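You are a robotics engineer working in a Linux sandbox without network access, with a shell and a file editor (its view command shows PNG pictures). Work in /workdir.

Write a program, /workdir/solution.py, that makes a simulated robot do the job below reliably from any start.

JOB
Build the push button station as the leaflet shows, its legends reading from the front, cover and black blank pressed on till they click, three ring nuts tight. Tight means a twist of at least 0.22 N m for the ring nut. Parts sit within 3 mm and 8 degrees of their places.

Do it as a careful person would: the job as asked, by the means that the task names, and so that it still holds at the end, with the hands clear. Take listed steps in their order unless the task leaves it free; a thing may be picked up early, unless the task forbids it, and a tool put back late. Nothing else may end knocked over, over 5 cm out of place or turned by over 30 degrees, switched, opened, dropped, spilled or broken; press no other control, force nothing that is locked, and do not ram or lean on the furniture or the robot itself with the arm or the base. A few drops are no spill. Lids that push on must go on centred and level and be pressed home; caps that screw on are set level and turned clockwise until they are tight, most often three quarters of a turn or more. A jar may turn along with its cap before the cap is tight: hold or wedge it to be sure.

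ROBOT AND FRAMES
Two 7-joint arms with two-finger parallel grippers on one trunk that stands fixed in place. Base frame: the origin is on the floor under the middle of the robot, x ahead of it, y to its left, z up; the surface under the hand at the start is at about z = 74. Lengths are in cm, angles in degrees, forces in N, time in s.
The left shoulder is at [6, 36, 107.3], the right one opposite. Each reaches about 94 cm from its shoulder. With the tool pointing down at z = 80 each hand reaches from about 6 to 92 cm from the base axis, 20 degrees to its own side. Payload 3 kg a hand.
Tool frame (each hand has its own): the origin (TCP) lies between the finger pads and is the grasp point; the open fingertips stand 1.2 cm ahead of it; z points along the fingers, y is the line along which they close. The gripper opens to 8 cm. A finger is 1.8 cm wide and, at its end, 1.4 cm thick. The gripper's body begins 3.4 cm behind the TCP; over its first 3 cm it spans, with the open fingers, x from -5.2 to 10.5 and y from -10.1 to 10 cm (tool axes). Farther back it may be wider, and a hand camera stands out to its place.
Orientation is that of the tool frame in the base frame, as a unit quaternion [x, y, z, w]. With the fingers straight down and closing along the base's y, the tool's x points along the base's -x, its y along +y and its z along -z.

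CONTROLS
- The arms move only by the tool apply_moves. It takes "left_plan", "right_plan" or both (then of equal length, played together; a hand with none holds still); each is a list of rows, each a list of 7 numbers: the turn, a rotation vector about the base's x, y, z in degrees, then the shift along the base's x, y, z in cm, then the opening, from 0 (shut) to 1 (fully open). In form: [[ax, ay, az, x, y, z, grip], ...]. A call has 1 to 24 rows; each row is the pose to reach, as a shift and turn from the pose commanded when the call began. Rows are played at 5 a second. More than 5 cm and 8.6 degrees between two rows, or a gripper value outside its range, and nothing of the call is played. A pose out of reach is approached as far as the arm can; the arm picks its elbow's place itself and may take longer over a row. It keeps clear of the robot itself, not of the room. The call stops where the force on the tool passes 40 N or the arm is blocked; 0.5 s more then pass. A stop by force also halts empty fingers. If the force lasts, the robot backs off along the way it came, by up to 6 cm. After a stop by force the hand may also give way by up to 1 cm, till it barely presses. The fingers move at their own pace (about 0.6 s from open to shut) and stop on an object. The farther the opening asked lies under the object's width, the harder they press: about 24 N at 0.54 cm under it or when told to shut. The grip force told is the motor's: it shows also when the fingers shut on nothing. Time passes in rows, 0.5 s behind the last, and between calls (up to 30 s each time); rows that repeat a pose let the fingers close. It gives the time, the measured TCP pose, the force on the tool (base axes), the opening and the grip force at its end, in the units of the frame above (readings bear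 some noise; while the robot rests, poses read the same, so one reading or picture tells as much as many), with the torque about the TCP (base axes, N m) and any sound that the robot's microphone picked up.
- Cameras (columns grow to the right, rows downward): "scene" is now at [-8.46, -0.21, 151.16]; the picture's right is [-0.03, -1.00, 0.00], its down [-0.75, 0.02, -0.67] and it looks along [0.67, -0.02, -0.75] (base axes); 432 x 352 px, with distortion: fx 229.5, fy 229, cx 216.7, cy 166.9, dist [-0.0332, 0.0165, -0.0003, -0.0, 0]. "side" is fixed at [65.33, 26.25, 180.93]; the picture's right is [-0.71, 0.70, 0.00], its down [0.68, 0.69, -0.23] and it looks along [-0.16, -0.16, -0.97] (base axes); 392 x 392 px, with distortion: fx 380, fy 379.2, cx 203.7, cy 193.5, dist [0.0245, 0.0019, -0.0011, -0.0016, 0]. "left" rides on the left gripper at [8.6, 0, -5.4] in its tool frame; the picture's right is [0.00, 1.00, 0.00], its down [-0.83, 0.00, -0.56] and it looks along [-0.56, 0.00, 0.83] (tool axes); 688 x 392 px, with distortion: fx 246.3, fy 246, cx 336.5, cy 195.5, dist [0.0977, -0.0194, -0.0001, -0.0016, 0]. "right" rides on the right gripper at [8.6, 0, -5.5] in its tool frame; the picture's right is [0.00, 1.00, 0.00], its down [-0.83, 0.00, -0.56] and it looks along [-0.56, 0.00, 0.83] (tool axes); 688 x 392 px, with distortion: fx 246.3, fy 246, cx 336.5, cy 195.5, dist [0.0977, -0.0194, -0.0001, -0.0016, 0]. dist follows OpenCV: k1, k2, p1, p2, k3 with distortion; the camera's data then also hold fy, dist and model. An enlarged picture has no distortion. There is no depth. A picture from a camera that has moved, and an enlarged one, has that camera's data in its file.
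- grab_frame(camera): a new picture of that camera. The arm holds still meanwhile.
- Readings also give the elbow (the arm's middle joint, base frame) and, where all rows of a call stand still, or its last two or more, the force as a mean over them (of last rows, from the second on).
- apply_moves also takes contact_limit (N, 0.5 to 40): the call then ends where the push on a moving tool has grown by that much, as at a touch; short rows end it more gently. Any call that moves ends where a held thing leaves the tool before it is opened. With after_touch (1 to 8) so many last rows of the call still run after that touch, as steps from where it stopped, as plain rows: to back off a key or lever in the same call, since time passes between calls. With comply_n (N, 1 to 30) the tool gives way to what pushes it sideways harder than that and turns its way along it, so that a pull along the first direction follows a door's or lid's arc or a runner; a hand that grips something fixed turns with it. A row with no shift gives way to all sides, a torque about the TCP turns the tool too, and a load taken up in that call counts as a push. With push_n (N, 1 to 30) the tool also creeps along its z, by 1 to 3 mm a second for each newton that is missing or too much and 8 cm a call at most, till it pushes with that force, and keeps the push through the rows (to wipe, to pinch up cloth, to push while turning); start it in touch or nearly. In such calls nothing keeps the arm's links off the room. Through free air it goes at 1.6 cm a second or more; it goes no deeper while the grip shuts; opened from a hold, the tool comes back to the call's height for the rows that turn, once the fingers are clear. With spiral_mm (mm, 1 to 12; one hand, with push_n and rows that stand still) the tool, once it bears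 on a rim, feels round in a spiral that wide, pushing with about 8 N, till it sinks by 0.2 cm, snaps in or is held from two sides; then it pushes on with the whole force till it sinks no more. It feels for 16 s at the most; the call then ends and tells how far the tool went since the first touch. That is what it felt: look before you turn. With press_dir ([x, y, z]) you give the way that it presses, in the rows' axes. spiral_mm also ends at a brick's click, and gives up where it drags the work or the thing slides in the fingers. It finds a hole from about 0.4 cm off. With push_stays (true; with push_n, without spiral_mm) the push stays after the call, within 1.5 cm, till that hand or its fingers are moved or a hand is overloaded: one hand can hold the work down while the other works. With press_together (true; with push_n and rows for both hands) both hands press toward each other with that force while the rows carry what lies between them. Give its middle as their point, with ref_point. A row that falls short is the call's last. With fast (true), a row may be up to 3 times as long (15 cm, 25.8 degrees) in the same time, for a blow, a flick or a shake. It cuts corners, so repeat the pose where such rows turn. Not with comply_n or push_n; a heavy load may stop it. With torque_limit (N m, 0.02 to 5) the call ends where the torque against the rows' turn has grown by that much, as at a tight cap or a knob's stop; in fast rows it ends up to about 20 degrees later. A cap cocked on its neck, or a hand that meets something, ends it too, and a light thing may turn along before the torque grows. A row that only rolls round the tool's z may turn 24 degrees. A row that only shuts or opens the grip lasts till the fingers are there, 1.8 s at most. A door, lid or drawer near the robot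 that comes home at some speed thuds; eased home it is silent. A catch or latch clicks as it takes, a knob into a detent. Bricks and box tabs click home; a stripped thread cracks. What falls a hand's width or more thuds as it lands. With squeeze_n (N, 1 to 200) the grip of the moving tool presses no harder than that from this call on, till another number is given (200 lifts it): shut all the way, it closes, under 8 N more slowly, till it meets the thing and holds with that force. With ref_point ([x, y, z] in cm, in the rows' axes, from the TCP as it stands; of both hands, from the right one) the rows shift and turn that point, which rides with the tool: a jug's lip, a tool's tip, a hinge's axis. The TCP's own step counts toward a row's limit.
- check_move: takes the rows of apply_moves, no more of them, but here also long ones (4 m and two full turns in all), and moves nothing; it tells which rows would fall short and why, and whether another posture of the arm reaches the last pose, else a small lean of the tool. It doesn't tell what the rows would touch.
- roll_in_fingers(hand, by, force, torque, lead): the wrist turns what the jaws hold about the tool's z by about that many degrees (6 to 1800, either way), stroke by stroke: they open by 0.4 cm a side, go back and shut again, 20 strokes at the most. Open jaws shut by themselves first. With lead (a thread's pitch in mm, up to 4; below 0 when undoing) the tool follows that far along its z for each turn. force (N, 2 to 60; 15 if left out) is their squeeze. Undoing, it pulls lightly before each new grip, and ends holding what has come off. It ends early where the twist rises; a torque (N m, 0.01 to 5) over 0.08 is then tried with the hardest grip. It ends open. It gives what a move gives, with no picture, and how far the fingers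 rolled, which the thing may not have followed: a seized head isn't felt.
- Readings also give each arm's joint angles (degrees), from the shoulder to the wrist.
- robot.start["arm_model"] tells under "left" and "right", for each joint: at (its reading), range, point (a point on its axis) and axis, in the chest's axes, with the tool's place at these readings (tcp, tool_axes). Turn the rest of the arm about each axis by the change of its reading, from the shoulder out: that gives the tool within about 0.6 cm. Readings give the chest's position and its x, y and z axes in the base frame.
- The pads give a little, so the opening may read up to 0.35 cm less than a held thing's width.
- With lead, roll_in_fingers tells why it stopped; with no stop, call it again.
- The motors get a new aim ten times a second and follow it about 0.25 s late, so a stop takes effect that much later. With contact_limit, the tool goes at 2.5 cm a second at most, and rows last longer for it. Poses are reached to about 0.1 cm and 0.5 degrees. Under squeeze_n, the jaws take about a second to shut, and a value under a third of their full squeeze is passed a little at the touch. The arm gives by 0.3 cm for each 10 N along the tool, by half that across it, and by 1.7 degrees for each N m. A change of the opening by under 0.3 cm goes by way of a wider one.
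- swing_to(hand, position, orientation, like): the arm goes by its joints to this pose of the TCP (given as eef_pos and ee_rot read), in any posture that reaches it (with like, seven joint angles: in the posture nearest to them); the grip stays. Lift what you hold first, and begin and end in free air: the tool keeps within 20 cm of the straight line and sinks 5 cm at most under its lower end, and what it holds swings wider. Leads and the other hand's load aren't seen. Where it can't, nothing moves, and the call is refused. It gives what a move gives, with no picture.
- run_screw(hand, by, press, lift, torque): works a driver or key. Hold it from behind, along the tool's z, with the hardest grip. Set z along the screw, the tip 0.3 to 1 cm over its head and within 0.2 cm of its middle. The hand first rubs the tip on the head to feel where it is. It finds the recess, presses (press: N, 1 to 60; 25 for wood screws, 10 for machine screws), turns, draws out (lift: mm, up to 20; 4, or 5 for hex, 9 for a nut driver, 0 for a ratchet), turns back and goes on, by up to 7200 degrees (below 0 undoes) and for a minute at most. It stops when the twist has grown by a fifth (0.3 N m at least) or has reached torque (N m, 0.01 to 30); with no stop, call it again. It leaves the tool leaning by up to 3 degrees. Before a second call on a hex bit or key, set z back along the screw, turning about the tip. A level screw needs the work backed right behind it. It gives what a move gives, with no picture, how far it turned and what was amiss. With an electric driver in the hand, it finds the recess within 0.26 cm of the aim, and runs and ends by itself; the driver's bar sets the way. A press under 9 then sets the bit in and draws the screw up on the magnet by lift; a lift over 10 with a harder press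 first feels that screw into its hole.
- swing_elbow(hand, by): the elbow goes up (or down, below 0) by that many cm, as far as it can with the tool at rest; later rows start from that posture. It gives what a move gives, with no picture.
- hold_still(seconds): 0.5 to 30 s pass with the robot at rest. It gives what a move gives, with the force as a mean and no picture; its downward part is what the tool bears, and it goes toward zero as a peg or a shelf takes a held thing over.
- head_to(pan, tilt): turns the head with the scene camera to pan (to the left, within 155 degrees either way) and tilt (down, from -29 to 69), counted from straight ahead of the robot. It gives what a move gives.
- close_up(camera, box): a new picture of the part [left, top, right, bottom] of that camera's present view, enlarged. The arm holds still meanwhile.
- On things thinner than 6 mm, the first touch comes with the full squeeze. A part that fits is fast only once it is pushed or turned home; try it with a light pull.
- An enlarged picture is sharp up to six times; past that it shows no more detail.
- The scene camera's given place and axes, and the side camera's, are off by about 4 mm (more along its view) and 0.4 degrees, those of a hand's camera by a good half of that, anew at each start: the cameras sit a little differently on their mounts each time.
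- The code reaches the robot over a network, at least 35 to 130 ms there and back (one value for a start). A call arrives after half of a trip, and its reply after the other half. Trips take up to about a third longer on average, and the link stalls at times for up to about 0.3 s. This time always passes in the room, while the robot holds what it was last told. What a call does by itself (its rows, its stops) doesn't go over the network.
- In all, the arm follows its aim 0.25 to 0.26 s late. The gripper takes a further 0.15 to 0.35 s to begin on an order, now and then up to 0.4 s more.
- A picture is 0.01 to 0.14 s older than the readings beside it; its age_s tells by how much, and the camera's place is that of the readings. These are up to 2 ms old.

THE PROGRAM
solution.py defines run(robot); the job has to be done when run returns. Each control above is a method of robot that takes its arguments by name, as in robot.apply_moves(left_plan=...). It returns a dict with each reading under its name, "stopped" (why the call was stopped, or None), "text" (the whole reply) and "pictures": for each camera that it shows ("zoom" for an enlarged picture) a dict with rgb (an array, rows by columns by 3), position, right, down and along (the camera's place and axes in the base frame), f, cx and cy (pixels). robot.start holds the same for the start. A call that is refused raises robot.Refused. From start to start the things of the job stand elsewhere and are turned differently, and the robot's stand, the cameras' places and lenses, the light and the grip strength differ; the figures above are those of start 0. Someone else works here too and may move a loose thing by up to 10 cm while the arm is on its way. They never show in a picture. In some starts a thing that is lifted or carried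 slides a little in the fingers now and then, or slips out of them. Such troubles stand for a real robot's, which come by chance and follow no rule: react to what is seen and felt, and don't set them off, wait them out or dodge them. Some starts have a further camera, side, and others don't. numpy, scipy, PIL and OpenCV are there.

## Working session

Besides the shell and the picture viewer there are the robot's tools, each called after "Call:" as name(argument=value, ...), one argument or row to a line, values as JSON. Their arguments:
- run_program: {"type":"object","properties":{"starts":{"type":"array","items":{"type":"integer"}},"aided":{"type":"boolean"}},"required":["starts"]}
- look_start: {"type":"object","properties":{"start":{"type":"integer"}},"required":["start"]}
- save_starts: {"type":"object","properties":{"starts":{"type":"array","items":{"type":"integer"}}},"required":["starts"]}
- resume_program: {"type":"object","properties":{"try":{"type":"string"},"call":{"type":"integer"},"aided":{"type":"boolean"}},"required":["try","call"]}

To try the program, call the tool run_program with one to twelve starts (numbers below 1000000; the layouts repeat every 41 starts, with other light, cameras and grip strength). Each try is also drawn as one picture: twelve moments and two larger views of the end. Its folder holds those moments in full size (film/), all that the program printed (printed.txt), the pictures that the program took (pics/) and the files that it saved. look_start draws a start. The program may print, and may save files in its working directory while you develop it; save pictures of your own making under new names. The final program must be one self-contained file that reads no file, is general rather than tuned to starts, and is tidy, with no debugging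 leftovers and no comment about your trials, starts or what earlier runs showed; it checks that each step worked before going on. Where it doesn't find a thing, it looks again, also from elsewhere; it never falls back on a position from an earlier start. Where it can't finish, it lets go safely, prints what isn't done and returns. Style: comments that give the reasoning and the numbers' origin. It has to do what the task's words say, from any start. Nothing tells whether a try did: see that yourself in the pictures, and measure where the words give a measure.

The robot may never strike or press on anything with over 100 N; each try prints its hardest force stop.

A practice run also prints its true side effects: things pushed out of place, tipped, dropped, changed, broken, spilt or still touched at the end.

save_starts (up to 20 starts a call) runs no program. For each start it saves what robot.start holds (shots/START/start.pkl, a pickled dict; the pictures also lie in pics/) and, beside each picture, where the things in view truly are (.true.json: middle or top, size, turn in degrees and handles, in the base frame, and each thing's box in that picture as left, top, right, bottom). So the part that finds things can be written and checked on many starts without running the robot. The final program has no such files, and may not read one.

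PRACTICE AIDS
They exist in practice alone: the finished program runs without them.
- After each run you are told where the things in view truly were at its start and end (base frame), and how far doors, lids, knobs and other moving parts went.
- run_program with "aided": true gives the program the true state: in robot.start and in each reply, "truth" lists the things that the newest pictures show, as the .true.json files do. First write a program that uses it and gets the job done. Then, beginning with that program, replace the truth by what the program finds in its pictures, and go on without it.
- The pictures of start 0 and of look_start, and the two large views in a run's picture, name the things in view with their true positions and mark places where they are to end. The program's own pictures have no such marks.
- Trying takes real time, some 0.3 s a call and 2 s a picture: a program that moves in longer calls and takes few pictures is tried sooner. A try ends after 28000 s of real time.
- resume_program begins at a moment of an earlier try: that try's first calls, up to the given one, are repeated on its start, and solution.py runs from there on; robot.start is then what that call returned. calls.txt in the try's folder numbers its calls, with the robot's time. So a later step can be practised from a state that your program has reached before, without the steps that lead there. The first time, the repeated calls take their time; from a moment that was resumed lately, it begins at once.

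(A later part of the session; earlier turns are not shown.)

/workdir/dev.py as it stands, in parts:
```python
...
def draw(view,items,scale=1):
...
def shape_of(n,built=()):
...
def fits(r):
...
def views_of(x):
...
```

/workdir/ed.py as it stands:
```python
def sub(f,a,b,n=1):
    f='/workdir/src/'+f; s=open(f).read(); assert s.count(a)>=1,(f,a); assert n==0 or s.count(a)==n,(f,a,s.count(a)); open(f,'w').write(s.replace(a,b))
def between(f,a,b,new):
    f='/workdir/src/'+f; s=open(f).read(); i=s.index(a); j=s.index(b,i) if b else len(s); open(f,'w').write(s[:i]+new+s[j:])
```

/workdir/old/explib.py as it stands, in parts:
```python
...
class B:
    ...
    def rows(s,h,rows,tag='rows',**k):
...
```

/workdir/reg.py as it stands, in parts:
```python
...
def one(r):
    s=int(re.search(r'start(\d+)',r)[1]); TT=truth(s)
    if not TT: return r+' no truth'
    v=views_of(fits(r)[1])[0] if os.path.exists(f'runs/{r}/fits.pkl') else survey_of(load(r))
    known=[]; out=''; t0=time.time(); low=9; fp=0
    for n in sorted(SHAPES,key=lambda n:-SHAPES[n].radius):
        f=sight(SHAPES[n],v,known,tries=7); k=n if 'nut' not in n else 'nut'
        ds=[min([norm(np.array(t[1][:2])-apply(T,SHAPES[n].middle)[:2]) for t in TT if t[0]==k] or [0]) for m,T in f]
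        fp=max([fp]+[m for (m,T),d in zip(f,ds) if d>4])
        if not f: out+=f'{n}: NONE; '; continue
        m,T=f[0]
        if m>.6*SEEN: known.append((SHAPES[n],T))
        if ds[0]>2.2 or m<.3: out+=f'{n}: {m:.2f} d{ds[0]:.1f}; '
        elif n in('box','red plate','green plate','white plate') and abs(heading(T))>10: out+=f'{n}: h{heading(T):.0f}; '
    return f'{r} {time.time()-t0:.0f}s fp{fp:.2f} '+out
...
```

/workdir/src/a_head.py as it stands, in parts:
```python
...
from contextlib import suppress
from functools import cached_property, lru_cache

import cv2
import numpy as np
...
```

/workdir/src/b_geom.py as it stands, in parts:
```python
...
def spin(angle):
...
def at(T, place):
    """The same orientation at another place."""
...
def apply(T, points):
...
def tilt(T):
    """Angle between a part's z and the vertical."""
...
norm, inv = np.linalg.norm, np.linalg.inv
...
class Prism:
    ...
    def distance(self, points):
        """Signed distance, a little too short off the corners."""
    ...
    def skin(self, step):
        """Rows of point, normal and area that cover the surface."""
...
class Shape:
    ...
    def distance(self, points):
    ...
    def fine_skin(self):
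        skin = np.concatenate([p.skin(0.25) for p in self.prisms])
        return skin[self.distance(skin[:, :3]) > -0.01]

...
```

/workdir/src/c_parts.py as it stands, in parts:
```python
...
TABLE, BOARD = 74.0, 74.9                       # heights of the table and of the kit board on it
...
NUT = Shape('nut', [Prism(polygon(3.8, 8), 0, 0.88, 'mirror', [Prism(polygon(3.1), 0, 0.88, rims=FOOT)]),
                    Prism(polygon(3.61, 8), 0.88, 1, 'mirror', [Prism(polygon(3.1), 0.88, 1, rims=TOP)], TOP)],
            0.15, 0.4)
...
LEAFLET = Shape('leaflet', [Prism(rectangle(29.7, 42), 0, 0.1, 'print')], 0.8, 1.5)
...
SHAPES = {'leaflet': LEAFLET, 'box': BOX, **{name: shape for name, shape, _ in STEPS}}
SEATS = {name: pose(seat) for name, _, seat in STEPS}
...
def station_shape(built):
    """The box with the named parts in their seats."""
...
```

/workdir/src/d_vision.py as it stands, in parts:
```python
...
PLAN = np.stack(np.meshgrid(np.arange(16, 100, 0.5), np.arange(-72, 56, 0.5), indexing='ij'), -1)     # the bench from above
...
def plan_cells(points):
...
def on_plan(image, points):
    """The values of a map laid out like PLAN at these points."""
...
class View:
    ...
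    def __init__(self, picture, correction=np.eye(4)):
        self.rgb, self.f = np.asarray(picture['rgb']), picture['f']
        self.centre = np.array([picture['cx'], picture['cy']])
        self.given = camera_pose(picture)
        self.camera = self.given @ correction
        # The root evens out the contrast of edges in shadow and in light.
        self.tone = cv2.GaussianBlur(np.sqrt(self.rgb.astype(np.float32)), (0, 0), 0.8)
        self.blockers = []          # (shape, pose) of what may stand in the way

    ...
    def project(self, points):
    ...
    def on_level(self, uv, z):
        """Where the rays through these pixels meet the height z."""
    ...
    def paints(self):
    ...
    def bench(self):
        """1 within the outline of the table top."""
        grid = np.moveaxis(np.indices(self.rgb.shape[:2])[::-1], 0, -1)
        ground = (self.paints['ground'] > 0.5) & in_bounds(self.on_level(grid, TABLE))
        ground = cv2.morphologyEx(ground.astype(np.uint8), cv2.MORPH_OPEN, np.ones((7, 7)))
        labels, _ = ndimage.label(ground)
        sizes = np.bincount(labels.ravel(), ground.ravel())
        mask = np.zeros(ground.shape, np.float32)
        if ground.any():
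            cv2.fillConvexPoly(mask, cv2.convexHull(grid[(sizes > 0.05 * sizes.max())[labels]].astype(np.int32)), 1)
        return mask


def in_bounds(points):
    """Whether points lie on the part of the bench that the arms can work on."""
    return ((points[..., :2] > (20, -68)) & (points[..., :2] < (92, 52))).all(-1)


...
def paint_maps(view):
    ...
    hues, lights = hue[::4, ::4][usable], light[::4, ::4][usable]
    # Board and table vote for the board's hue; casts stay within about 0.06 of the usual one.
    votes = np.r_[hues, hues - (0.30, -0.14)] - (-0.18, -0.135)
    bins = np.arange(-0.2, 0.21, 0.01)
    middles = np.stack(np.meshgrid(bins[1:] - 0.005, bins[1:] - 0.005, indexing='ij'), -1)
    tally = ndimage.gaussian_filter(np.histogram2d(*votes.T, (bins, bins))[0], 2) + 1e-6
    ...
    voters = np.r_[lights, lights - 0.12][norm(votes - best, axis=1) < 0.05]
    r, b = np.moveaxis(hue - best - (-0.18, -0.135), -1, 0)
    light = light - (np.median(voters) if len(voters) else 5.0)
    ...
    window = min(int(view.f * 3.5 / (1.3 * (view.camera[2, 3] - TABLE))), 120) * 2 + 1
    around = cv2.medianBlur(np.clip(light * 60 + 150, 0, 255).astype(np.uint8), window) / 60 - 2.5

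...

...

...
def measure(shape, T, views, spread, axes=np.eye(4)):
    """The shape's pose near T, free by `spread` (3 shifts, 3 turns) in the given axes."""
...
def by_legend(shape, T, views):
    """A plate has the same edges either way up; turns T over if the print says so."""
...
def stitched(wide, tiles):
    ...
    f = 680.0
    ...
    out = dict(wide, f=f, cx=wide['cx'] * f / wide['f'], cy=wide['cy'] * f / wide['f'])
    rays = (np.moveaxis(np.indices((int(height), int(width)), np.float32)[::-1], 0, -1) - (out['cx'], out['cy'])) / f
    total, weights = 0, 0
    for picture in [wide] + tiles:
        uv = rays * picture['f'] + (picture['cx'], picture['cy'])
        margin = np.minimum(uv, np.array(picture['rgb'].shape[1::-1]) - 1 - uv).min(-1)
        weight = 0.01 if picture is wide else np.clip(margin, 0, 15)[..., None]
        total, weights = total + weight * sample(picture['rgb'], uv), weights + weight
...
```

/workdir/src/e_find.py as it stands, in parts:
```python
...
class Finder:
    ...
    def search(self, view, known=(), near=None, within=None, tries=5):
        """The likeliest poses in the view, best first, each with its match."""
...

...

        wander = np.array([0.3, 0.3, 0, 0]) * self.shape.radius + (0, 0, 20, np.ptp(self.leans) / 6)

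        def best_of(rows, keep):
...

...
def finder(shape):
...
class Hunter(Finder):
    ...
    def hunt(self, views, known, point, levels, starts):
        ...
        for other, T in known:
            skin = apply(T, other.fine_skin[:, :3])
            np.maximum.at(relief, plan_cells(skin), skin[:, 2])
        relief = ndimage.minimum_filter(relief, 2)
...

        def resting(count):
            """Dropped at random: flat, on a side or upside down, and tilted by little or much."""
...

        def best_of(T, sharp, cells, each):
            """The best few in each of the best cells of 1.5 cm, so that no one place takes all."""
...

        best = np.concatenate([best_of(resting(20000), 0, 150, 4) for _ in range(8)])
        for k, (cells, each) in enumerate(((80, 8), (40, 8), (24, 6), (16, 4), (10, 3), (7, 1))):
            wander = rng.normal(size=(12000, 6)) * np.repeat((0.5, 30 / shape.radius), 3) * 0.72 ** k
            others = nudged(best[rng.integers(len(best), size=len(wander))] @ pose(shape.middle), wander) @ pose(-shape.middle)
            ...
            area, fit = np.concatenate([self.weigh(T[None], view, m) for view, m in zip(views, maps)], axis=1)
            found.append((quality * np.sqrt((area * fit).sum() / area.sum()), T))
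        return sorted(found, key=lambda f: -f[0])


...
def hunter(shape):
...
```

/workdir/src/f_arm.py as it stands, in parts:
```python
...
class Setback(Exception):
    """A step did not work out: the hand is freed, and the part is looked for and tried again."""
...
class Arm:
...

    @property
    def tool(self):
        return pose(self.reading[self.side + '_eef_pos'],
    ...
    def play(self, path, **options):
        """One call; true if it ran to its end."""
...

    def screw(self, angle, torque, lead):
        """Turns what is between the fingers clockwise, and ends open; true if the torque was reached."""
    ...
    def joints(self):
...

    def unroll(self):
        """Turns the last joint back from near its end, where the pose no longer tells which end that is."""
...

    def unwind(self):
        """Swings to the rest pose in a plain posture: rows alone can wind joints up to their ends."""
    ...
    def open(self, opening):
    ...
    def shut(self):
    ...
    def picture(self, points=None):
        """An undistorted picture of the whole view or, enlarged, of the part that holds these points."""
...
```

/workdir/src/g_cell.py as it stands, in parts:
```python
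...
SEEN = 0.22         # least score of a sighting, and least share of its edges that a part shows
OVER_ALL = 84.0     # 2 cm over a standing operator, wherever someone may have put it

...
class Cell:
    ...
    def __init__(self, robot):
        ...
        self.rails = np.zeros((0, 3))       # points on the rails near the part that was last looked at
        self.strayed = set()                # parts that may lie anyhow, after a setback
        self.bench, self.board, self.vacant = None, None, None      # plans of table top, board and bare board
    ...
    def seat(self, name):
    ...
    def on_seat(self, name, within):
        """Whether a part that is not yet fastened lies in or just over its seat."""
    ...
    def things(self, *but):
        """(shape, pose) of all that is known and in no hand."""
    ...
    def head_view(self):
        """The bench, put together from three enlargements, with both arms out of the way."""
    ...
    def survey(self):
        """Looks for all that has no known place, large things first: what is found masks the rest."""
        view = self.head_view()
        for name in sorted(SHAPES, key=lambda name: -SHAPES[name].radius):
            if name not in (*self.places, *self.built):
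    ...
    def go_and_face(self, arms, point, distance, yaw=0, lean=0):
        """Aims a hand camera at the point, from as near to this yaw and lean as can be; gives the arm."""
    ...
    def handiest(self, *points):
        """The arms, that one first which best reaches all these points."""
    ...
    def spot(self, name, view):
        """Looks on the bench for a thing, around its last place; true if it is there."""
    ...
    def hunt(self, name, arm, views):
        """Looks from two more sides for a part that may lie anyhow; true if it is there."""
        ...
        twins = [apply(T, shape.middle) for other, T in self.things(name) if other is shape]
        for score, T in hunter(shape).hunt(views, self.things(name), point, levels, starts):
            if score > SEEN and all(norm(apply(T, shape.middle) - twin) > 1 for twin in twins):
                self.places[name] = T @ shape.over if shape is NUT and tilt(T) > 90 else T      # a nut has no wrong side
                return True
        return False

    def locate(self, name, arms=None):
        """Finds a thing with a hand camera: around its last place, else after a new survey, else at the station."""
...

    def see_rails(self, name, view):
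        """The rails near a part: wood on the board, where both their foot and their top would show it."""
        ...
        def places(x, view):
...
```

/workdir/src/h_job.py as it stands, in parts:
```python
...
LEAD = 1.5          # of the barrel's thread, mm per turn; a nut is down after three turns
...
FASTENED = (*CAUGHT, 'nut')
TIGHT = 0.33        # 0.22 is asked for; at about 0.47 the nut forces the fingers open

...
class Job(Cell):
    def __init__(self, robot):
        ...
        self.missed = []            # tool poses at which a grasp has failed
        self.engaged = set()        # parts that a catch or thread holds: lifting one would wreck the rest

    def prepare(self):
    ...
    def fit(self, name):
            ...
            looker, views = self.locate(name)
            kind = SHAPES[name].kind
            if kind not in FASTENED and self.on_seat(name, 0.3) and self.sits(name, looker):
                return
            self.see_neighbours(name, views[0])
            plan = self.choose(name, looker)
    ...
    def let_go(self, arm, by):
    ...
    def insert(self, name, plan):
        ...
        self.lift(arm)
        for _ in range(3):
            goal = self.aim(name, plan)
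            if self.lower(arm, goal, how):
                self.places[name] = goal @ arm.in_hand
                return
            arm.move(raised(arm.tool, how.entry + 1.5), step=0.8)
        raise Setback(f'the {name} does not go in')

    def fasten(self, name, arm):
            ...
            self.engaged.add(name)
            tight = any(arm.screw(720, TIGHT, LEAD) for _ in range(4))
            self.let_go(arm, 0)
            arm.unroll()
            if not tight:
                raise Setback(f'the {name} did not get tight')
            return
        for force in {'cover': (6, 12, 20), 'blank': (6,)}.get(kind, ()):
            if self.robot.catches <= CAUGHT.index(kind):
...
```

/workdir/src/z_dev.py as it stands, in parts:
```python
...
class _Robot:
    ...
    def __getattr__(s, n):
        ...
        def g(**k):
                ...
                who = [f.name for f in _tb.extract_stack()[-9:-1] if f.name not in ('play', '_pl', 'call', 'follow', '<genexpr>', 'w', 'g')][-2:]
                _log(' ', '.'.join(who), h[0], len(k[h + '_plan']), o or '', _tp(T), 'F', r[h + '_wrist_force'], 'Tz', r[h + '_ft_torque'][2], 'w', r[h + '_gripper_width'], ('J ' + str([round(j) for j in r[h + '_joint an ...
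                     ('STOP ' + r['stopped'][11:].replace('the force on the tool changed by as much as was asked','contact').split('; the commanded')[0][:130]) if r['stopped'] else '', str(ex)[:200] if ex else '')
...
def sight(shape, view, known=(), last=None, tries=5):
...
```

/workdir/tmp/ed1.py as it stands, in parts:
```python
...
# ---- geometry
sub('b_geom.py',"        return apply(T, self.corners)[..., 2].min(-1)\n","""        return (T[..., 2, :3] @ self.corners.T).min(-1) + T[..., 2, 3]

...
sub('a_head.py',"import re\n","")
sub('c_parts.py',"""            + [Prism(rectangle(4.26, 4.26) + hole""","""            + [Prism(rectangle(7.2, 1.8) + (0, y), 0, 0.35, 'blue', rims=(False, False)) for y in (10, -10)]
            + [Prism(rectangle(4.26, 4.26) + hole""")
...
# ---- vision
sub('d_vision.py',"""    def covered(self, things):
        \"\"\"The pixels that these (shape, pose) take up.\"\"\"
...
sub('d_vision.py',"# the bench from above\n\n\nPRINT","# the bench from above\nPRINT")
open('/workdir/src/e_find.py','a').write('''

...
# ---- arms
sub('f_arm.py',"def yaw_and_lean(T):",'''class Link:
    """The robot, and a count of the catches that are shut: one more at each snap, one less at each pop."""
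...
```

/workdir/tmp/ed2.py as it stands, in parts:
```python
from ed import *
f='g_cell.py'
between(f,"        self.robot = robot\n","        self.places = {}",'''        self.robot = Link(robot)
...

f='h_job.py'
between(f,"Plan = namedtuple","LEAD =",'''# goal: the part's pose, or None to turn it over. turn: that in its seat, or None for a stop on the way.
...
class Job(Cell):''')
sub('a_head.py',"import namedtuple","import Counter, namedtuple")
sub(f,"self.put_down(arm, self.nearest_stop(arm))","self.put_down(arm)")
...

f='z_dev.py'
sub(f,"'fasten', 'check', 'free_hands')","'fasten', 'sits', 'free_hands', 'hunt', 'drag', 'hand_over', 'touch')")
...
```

```bash
cd /workdir; cat > tmp/p.py <<'E'
from ed import *
sub('e_find.py',"wander = np.array([0.3, 0.3, 0, 0]) * self.shape.radius + (0, 0, 20, np.ptp(self.leans) / 6)",
 "wander = np.array([*[max(0.3 * self.shape.radius, 1.2)] * 2, 20, np.ptp(self.leans) / 6])")
sub('e_find.py',"best_of(resting(20000), 0, 150, 4) for _ in range(8)","best_of(resting(8000), 0, 80, 4) for _ in range(20)")
sub('e_find.py',"size=(12000, 6)","size=(8000, 6)")
sub('g_cell.py',"for name in sorted(SHAPES, key=lambda name: -SHAPES[name].radius):","for name in BY_EASE:")
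sub('g_cell.py',"large things first: what is found masks the rest.","the plainest things first: what is found masks the rest.")
sub('g_cell.py',"OVER_ALL = 84.0 ","BY_EASE = sorted(SHAPES, key=lambda name: (SHAPES[name] is NUT, -SHAPES[name].radius))\nOVER_ALL = 84.0 ")
between('d_vision.py',"        grid = np.moveaxis(np.indices(self.rgb.shape[:2])[::-1], 0, -1)\n        ground =","def in_bounds",'''        grid = np.moveaxis(np.mgrid[:len(self.rgb):2, :self.rgb.shape[1]:2][::-1], 0, -1)
        ground = (self.paints['ground'][::2, ::2] > 0.5) & in_bounds(self.on_level(grid, TABLE))
        ground = ndimage.binary_opening(ground, np.ones((4, 4)))
        labels, _ = ndimage.label(ground)
        sizes = np.bincount(labels.ravel(), ground.ravel())
        mask = np.zeros(self.rgb.shape[:2], np.float32)
        if ground.any():
            cv2.fillConvexPoly(mask, cv2.convexHull(grid[(sizes > 0.05 * sizes.max())[labels]].astype(np.int32)), 1)
        return mask


''')
sub('d_vision.py',"r, b = np.moveaxis(hue - best - (-0.18, -0.135), -1, 0)","r, b = np.moveaxis(hue - np.float32(best + (-0.18, -0.135)), -1, 0)")
sub('d_vision.py',"window) / 60 - 2.5","window) / np.float32(60) - 2.5")
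sub('d_vision.py',"""    rays = (np.moveaxis(np.indices((int(height), int(width)), np.float32)[::-1], 0, -1) - (out['cx'], out['cy'])) / f""",
"""    rays = (np.moveaxis(np.indices((int(height), int(width)), np.float32)[::-1], 0, -1) - np.float32([out['cx'], out['cy']])) / f""")
sub('d_vision.py',"""        uv = rays * picture['f'] + (picture['cx'], picture['cy'])
        margin = np.minimum(uv, np.array(picture['rgb'].shape[1::-1]) - 1 - uv).min(-1)
        weight = 0.01 if""","""        uv = rays * picture['f'] + np.float32([picture['cx'], picture['cy']])
        margin = np.minimum(uv, np.float32(picture['rgb'].shape[1::-1]) - 1 - uv).min(-1)
        weight = np.float32(0.01) if""")
# tightening
between('f_arm.py',"    def screw(self","    @property\n    def joints",'''    def run_down(self, lead):
        """Spins what is between the fingers clockwise till the twist rises, and opens them."""
        self.held = None
        for _ in range(3):
            self.reading = self.robot.roll_in_fingers(hand=self.side, by=720, force=15, lead=lead)
            if self.reading['stopped']:
                break
        self.open(5.6)

    def tighten(self, torque):
        """Takes a nut anew by its flats, turns it in small steps and opens; true if the wrist bore the torque."""
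        self.unroll(lag=4)
        self.shut()
        readings = [0.0]
        while len(readings) < 30 and np.mean(readings[-2:]) < torque:
            self.play([self.tool @ spin(2 if readings[-1] < torque else 0)] * 2)
            readings.append(self.twist)
        self.open(5.6)
        return np.mean(readings[-2:]) >= torque

''')
between('f_arm.py',"    def unroll(self","    def unwind",'''    def unroll(self, lag=0):
        """Rolls the last joint to the middle of its range, by whole eighths of a turn less the lag."""
        angle = 45 * round(self.sign * self.joints[6] / 45) - lag
        self.play([self.tool @ spin(angle * min(row / 9, 1)) for row in range(1, 12)])

''')
sub('h_job.py',"""            tight = any(arm.screw(720, TIGHT, LEAD) for _ in range(4))
            self.let_go(arm, 0)
            arm.unroll()
            if not tight:
                raise Setback(f'the {name} did not get tight')
            return
""","""            for _ in range(3):
                arm.run_down(LEAD)
                if arm.tighten(TIGHT):
                    return self.let_go(arm, 0)
            arm.unroll()
            raise Setback(f'the {name} did not get tight')
""")
sub('h_job.py',"TIGHT = 0.33        # 0.22 is asked for; at about 0.47 the nut forces the fingers open","TIGHT = 0.27        # 0.22 is asked for, the sensor errs by 0.02; from about 0.32 the nut may force the fingers open")
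sub('z_dev.py',"'w', r[h + '_gripper_width'], (","'w', r[h + '_gripper_width'], f\"g{r[h + '_finger_force']}\" if 'shut' in who or 'tighten' in who else '', (")
E
./py tmp/p.py; grep -n "def twist" -A2 src/f_arm.py; sed -i 's/for n in sorted(SHAPES,key=lambda n:-SHAPES\[n\].radius):/for n in BY_EASE:/' reg.py; ./py tmp/mem.py | grep -v float; ./py reg.py 026 024_start6
```

```text
58:    def twist(self):
59-        return self.reading[self.side + '_ft_torque'][2]
60-
view 29 52 138
(1285, 1591, 3)
paints 130 256 350
bench 138 185 350
finder leaflet 142 215 350
leaflet 142 248 366
finder box 144 191 366
box 144 228 366
finder white operator 145 235 366
white operator 145 227 366
hunt 205 451 582
024_start6 12s fp0.22 leaflet: 0.67 d2.3; 
026_start0 11s fp0.27 leaflet: 0.67 d2.4; 
026_start1 10s fp0.27 
026_start10 10s fp0.28 
026_start11 9s fp0.16 
026_start12 10s fp0.24 leaflet: 0.72 d2.5; 
026_start2 9s fp0.42 leaflet: 0.70 d3.4; 
026_start3 8s fp0.25 
026_start4 9s fp0.29 
026_start5 9s fp0.16 
026_start7 9s fp0.23 
026_start8 9s fp0.27 
026_start9 9s fp0.25 green plate: 0.16 d3.3; 
```

```bash
cd /workdir; grep -E 'sight#[789] ' runs/026_start9/log.txt | cut -c1-150;  cat > tmp/c.py <<'E'
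from dev import *
ims=[]
for r,want in (('026_start9','green plate'),('026_start2',None)):
    v=views_of(fits(r)[1])[0]; known=[]; it=[]
    for n in BY_EASE:
        f=sight(SHAPES[n],v,known,tries=7)
        if n==want or not want and 'nut' in n:
            print(n,[(round(float(m),2),np.round(T[:2,3]).tolist()) for m,T in f]); print('   ',[(round(float(m),2),np.round(T[:2,3]).tolist()) for m,T in finder(SHAPES[n]).search(v,known,None,14,7)])
            it+=[(SHAPES[n],T) for m,T in f]
        known.append((SHAPES[n],f[0][1]))
    uv=v.project([(45,-35,75)])[0].astype(int); ims.append(draw(v,it)[uv[1]-200:uv[1]+200,uv[0]-300:uv[0]+300])
cv2.imwrite('tmp/m.png',np.hstack(ims))
E
./py tmp/c.py
```

```text
[8 10s]   sight#7 white plate v4 [0.78, 0.25, 0.21, 0.11, 0.07] [ 34.5  -43.96  75.79] h0.3 t0.4 err [ 0.5  -0.95  0.03] true y-90.0 t0
[8 10s]   sight#8 green plate v4 [0.16] [ 36.65 -50.83  75.65] h10.0 t0.0 err [ 2.65 -0.83 -0.11] true y-90.0 t0
[8 10s]   sight#9 red plate v4 [0.63] [ 34.54 -36.82  75.69] h-0.6 t0.2 err [ 0.54 -0.82 -0.07] true y-90.0 t0
green plate [(0.16, [37.0, -51.0])]
    [(0.53, [37.0, -51.0]), (0.03, [42.0, 1.0])]
white nut [(0.6, [54.0, -33.0]), (0.58, [49.0, -27.0]), (0.47, [48.0, -40.0])]
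    [(0.92, [49.0, -27.0]), (0.92, [54.0, -33.0]), (0.91, [49.0, -27.0]), (0.9, [54.0, -33.0]), (0.9, [47.0, -40.0]), (0.88, [48.0, -40.0]), (0.31, [41.0, -20.0])]
green nut [(0.58, [49.0, -27.0]), (0.47, [48.0, -40.0]), (0.26, [37.0, -31.0])]
    [(0.93, [49.0, -27.0]), (0.91, [49.0, -27.0]), (0.9, [47.0, -40.0]), (0.89, [47.0, -40.0]), (0.61, [37.0, -31.0]), (0.31, [41.0, -20.0]), (0.22, [43.0, 11.0])]
red nut [(0.47, [48.0, -40.0]), (0.25, [37.0, -31.0])]
    [(0.9, [47.0, -40.0]), (0.89, [48.0, -40.0]), (0.6, [37.0, -31.0]), (0.31, [41.0, -20.0]), (0.31, [41.0, -20.0]), (0.22, [43.0, 11.0]), (0.12, [37.0, 8.0])]
```

View /workdir/tmp/m.png

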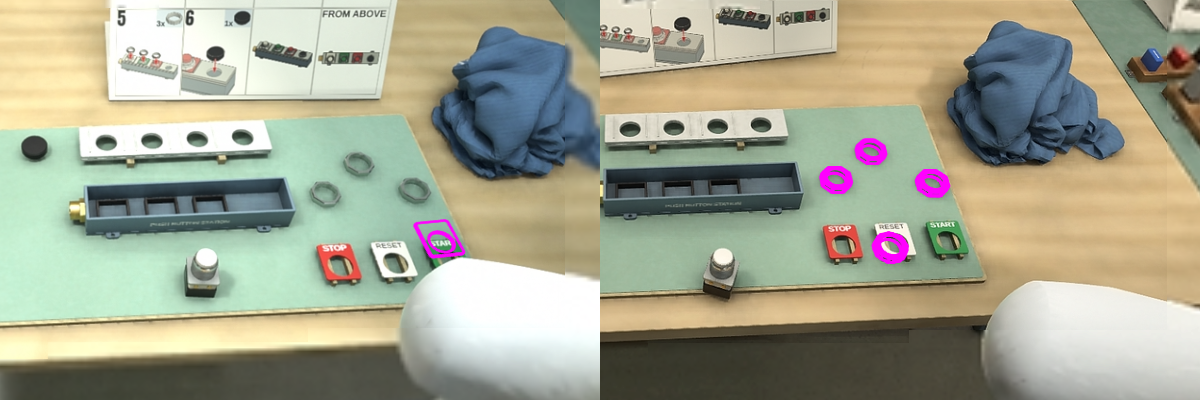

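```bash
cd /workdir; cat > tmp/p.py <<'E'
from ed import *
between('g_cell.py',"    def locate(self","    def see_rails",'''    def leads(self, name):
        """Where a thing may be: its last place, what the head sees, its seat, what the hands see from high up."""
        shape = station_shape(self.built) if name == 'box' else SHAPES[name]

        def sightings(view):
            view.blockers = view.hand + self.things(name, *self.built * (name == 'box'))
            return [T for score, T in sight(shape, view, view.blockers, tries=7)[:2] if score > 0.6 * SEEN]

        if name in self.places:
            yield self.places[name]
        yield from sightings(self.head_view())
        if name in SEATS:
            yield self.seat(name)
        middle = np.r_[PLAN[self.board].mean(0), BOARD]
        for arm, yaw in product(self.arms, (0, 120)):
            with suppress(Setback):
                self.go_and_face([arm], middle + (0, 22 * arm.sign, 0), 36, -yaw * arm.sign)
                yield from sightings(arm.picture())

    def locate(self, name, arms=None):
        """Finds a thing with a hand camera; gives the arm and its views."""
        shape, searched = SHAPES[name], []
        for T in self.leads(name):
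            point = apply(T, shape.middle)
            if any(norm(point - other) < 5 for other in searched) and name in SEATS:
                continue
            self.places[name] = T
            goal = self.places['box'] @ SEATS.get(name, np.eye(4))
            with suppress(Setback):
                arm = self.go_and_face(arms or self.handiest(point, goal[:3, 3]), point, 19 + shape.radius / 2,
                                       60 * (len(searched) % 2))
                views = [arm.picture()]
                if name not in self.strayed and self.spot(name, views[0]) or name in SEATS and self.hunt(name, arm, views):
                    self.see_rails(name, views[0])
                    if shape.kind == 'plate':
                        self.places[name] = by_legend(shape, self.places[name], views)
                    return arm, views
            del self.places[name]
            searched.append(point)
        raise Setback(f'the {name} is not to be seen')

''')
sub('a_head.py',"from functools import cached_property, lru_cache\n","from functools import cached_property, lru_cache\nfrom itertools import product\n")
sub('d_vision.py',"        self.blockers = []          # (shape, pose) of what may stand in the way","        self.hand = []              # (shape, pose) of the fingers, if they are in view\n        self.blockers = []          # and of all that may stand in the way")
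sub('g_cell.py','''        """Looks for all that has no known place, the plainest things first: what is found masks the rest."""
        view = self.head_view()
        for name in BY_EASE:
            if name not in (*self.places, *self.built):
                shape = station_shape(self.built) if name == 'box' else SHAPES[name]
                found = sight(shape, view, self.things() if 'box' in self.places else [], tries=7)
                if found and found[0][0] > 0.6 * SEEN:
                    self.places[name] = found[0][1]
''','''        """Looks for all things, the plainest first: what is found masks the rest. Then maps the bench."""
        view = self.head_view()
        for name in BY_EASE:
            found = sight(SHAPES[name], view, self.things(), tries=7)
            if found and found[0][0] > 0.6 * SEEN:
                self.places[name] = found[0][1]
''')
sub('g_cell.py','''        self.strayed = set() ''','''        self.engaged = set()                # parts that a catch or thread holds: lifting one would wreck the rest
        self.strayed = set() ''')
sub('h_job.py',"        self.engaged = set()        # parts that a catch or thread holds: lifting one would wreck the rest\n","")
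sub('g_cell.py','''        for score, T in hunter(shape).hunt(views, self.things(name), point, levels, starts):
            if score > SEEN and all(norm(apply(T, shape.middle) - twin) > 1 for twin in twins):
                self.places[name] = T @ shape.over if shape is NUT and tilt(T) > 90 else T      # a nut has no wrong side
                return True
        return False
''','''        if name in self.engaged:
            self.places[name], quality = measure(shape, last, views, (0.2, 0.2, 0.4, 4, 4, 20 if shape is NUT else 2))
            if quality > 1.5 * SEEN:
                return True
        for score, T in hunter(shape).hunt(views, self.things(name), point, levels, starts):
            if score > SEEN and all(norm(apply(T, shape.middle) - twin) > 1 for twin in twins):
                self.places[name] = T @ shape.over if shape is NUT and tilt(T) > 90 else T      # a nut has no wrong side
                return True
        return False
''')
sub('h_job.py',"""            kind = SHAPES[name].kind
            if kind not in FASTENED""","""            kind = SHAPES[name].kind
            if not self.on_seat(name, 1):
                self.engaged.discard(name)
            if kind not in FASTENED""")
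sub('e_find.py','''            found.append((quality * np.sqrt((area * fit).sum() / area.sum()), T))
''','''            # It has to rest on the bench, a rail or a known thing, and not reach into them.
            points = apply(T, shape.points)
            room = min((points[:, 2] - on_plan(levels, points)).min(),
                       *(other.distance(apply(inv(U), points)).min() for other, U in known))
            found.append((quality * np.sqrt((area * fit).sum() / area.sum()) * np.exp(-2 * max(-0.35 - room, room - 1.1, 0)), T))
''')
sub('e_find.py',"            skin = apply(T, other.fine_skin[:, :3])\n            np.maximum.at(relief, plan_cells(skin), skin[:, 2])","            if other is not LEAFLET:\n                skin = apply(T, other.fine_skin[:, :3])\n                np.maximum.at(relief, plan_cells(skin), skin[:, 2])")
sub('c_parts.py',"        return skin[self.distance(skin[:, :3]) > -0.01]","        return np.concatenate([rows[self.distance(rows[:, :3]) > -0.01] for rows in np.array_split(skin, 10)])")
E
./py tmp/p.py; ./py tmp/mem.py | tail -1; python3 build.py drop=0.3
```

```text
hunt 202 448 580
2030 linesTraceback (most recent call last):
  File "/workdir/tmp/p.py", line 92, in <module>
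    sub('c_parts.py',"        return skin[self.distance(skin[:, :3]) > -0.01]","        return np.concatenate([rows[self.distance(rows[:, :3]) > -0.01] for rows in np.array_split(skin, 10)])")
    ~~~^^^^^^^^^^^^^^^^^^^^^^^^^^^^^^^^^^^^^^^^^^^^^^^^^^^^^^^^^^^^^^^^^^^^^^^^^^^^^^^^^^^^^^^^^^^^^^^^^^^^^^^^^^^^^^^^^^^^^^^^^^^^^^^^^^^^^^^^^^^^^^^^^^^^^^^^^^^^^^^^^^^^^^^^^^^^^^^^^^^^^^^^^
  File "/workdir/ed.py", line 2, in sub
    f='/workdir/src/'+f; s=open(f).read(); assert s.count(a)>=1,(f,a); assert n==0 or s.count(a)==n,(f,a,s.count(a)); open(f,'w').write(s.replace(a,b))
                                                  ^^^^^^^^^^^^^
AssertionError: ('/workdir/src/c_parts.py', '        return skin[self.distance(skin[:, :3]) > -0.01]')
```

```bash
cd /workdir; cat > tmp/p.py <<'E'
from ed import *
sub('b_geom.py',"        return skin[self.distance(skin[:, :3]) > -0.01]","        return np.concatenate([rows[self.distance(rows[:, :3]) > -0.01] for rows in np.array_split(skin, 10)])")
E
./py tmp/p.py; cat > tmp/mem2.py <<'E'
import tracemalloc,resource
from dev import *
tracemalloc.start()
def m(s): c,p=tracemalloc.get_traced_memory(); print(s,c>>20,p>>20, resource.getrusage(0).ru_maxrss//1024,flush=True); tracemalloc.reset_peak()
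F=fits('026_start11'); x=F[114]; vs=views_of(x); m('load')
for u in vs: u.hand=[b for b in u.blockers if b[0].kind=='hand']
known=[(shape_of(n,x['built']),T) for n,T in x['known']]
for s,T in known:
    if s is not LEAFLET: s.fine_skin
m('skin'); H=hunter(NUT); m('hunter')
H.hunt(vs,known,x['point'],x['levels'].astype(float),[]); m('hunt')
E
./py tmp/mem2.py; python3 build.py drop=0.3
```

```text
load 15 18 108
skin 17 20 111
hunter 17 70 163
hunt 57 303 429
2030 lines
```

```bash
cd /workdir; (for i in $(seq 120); do free -m | sed -n 2p; ps aux --sort=-rss | sed -n 2p | cut -c1-150; sleep 3; done > tmp/mon.txt 2>&1 &)
```

```text
(no output)
```

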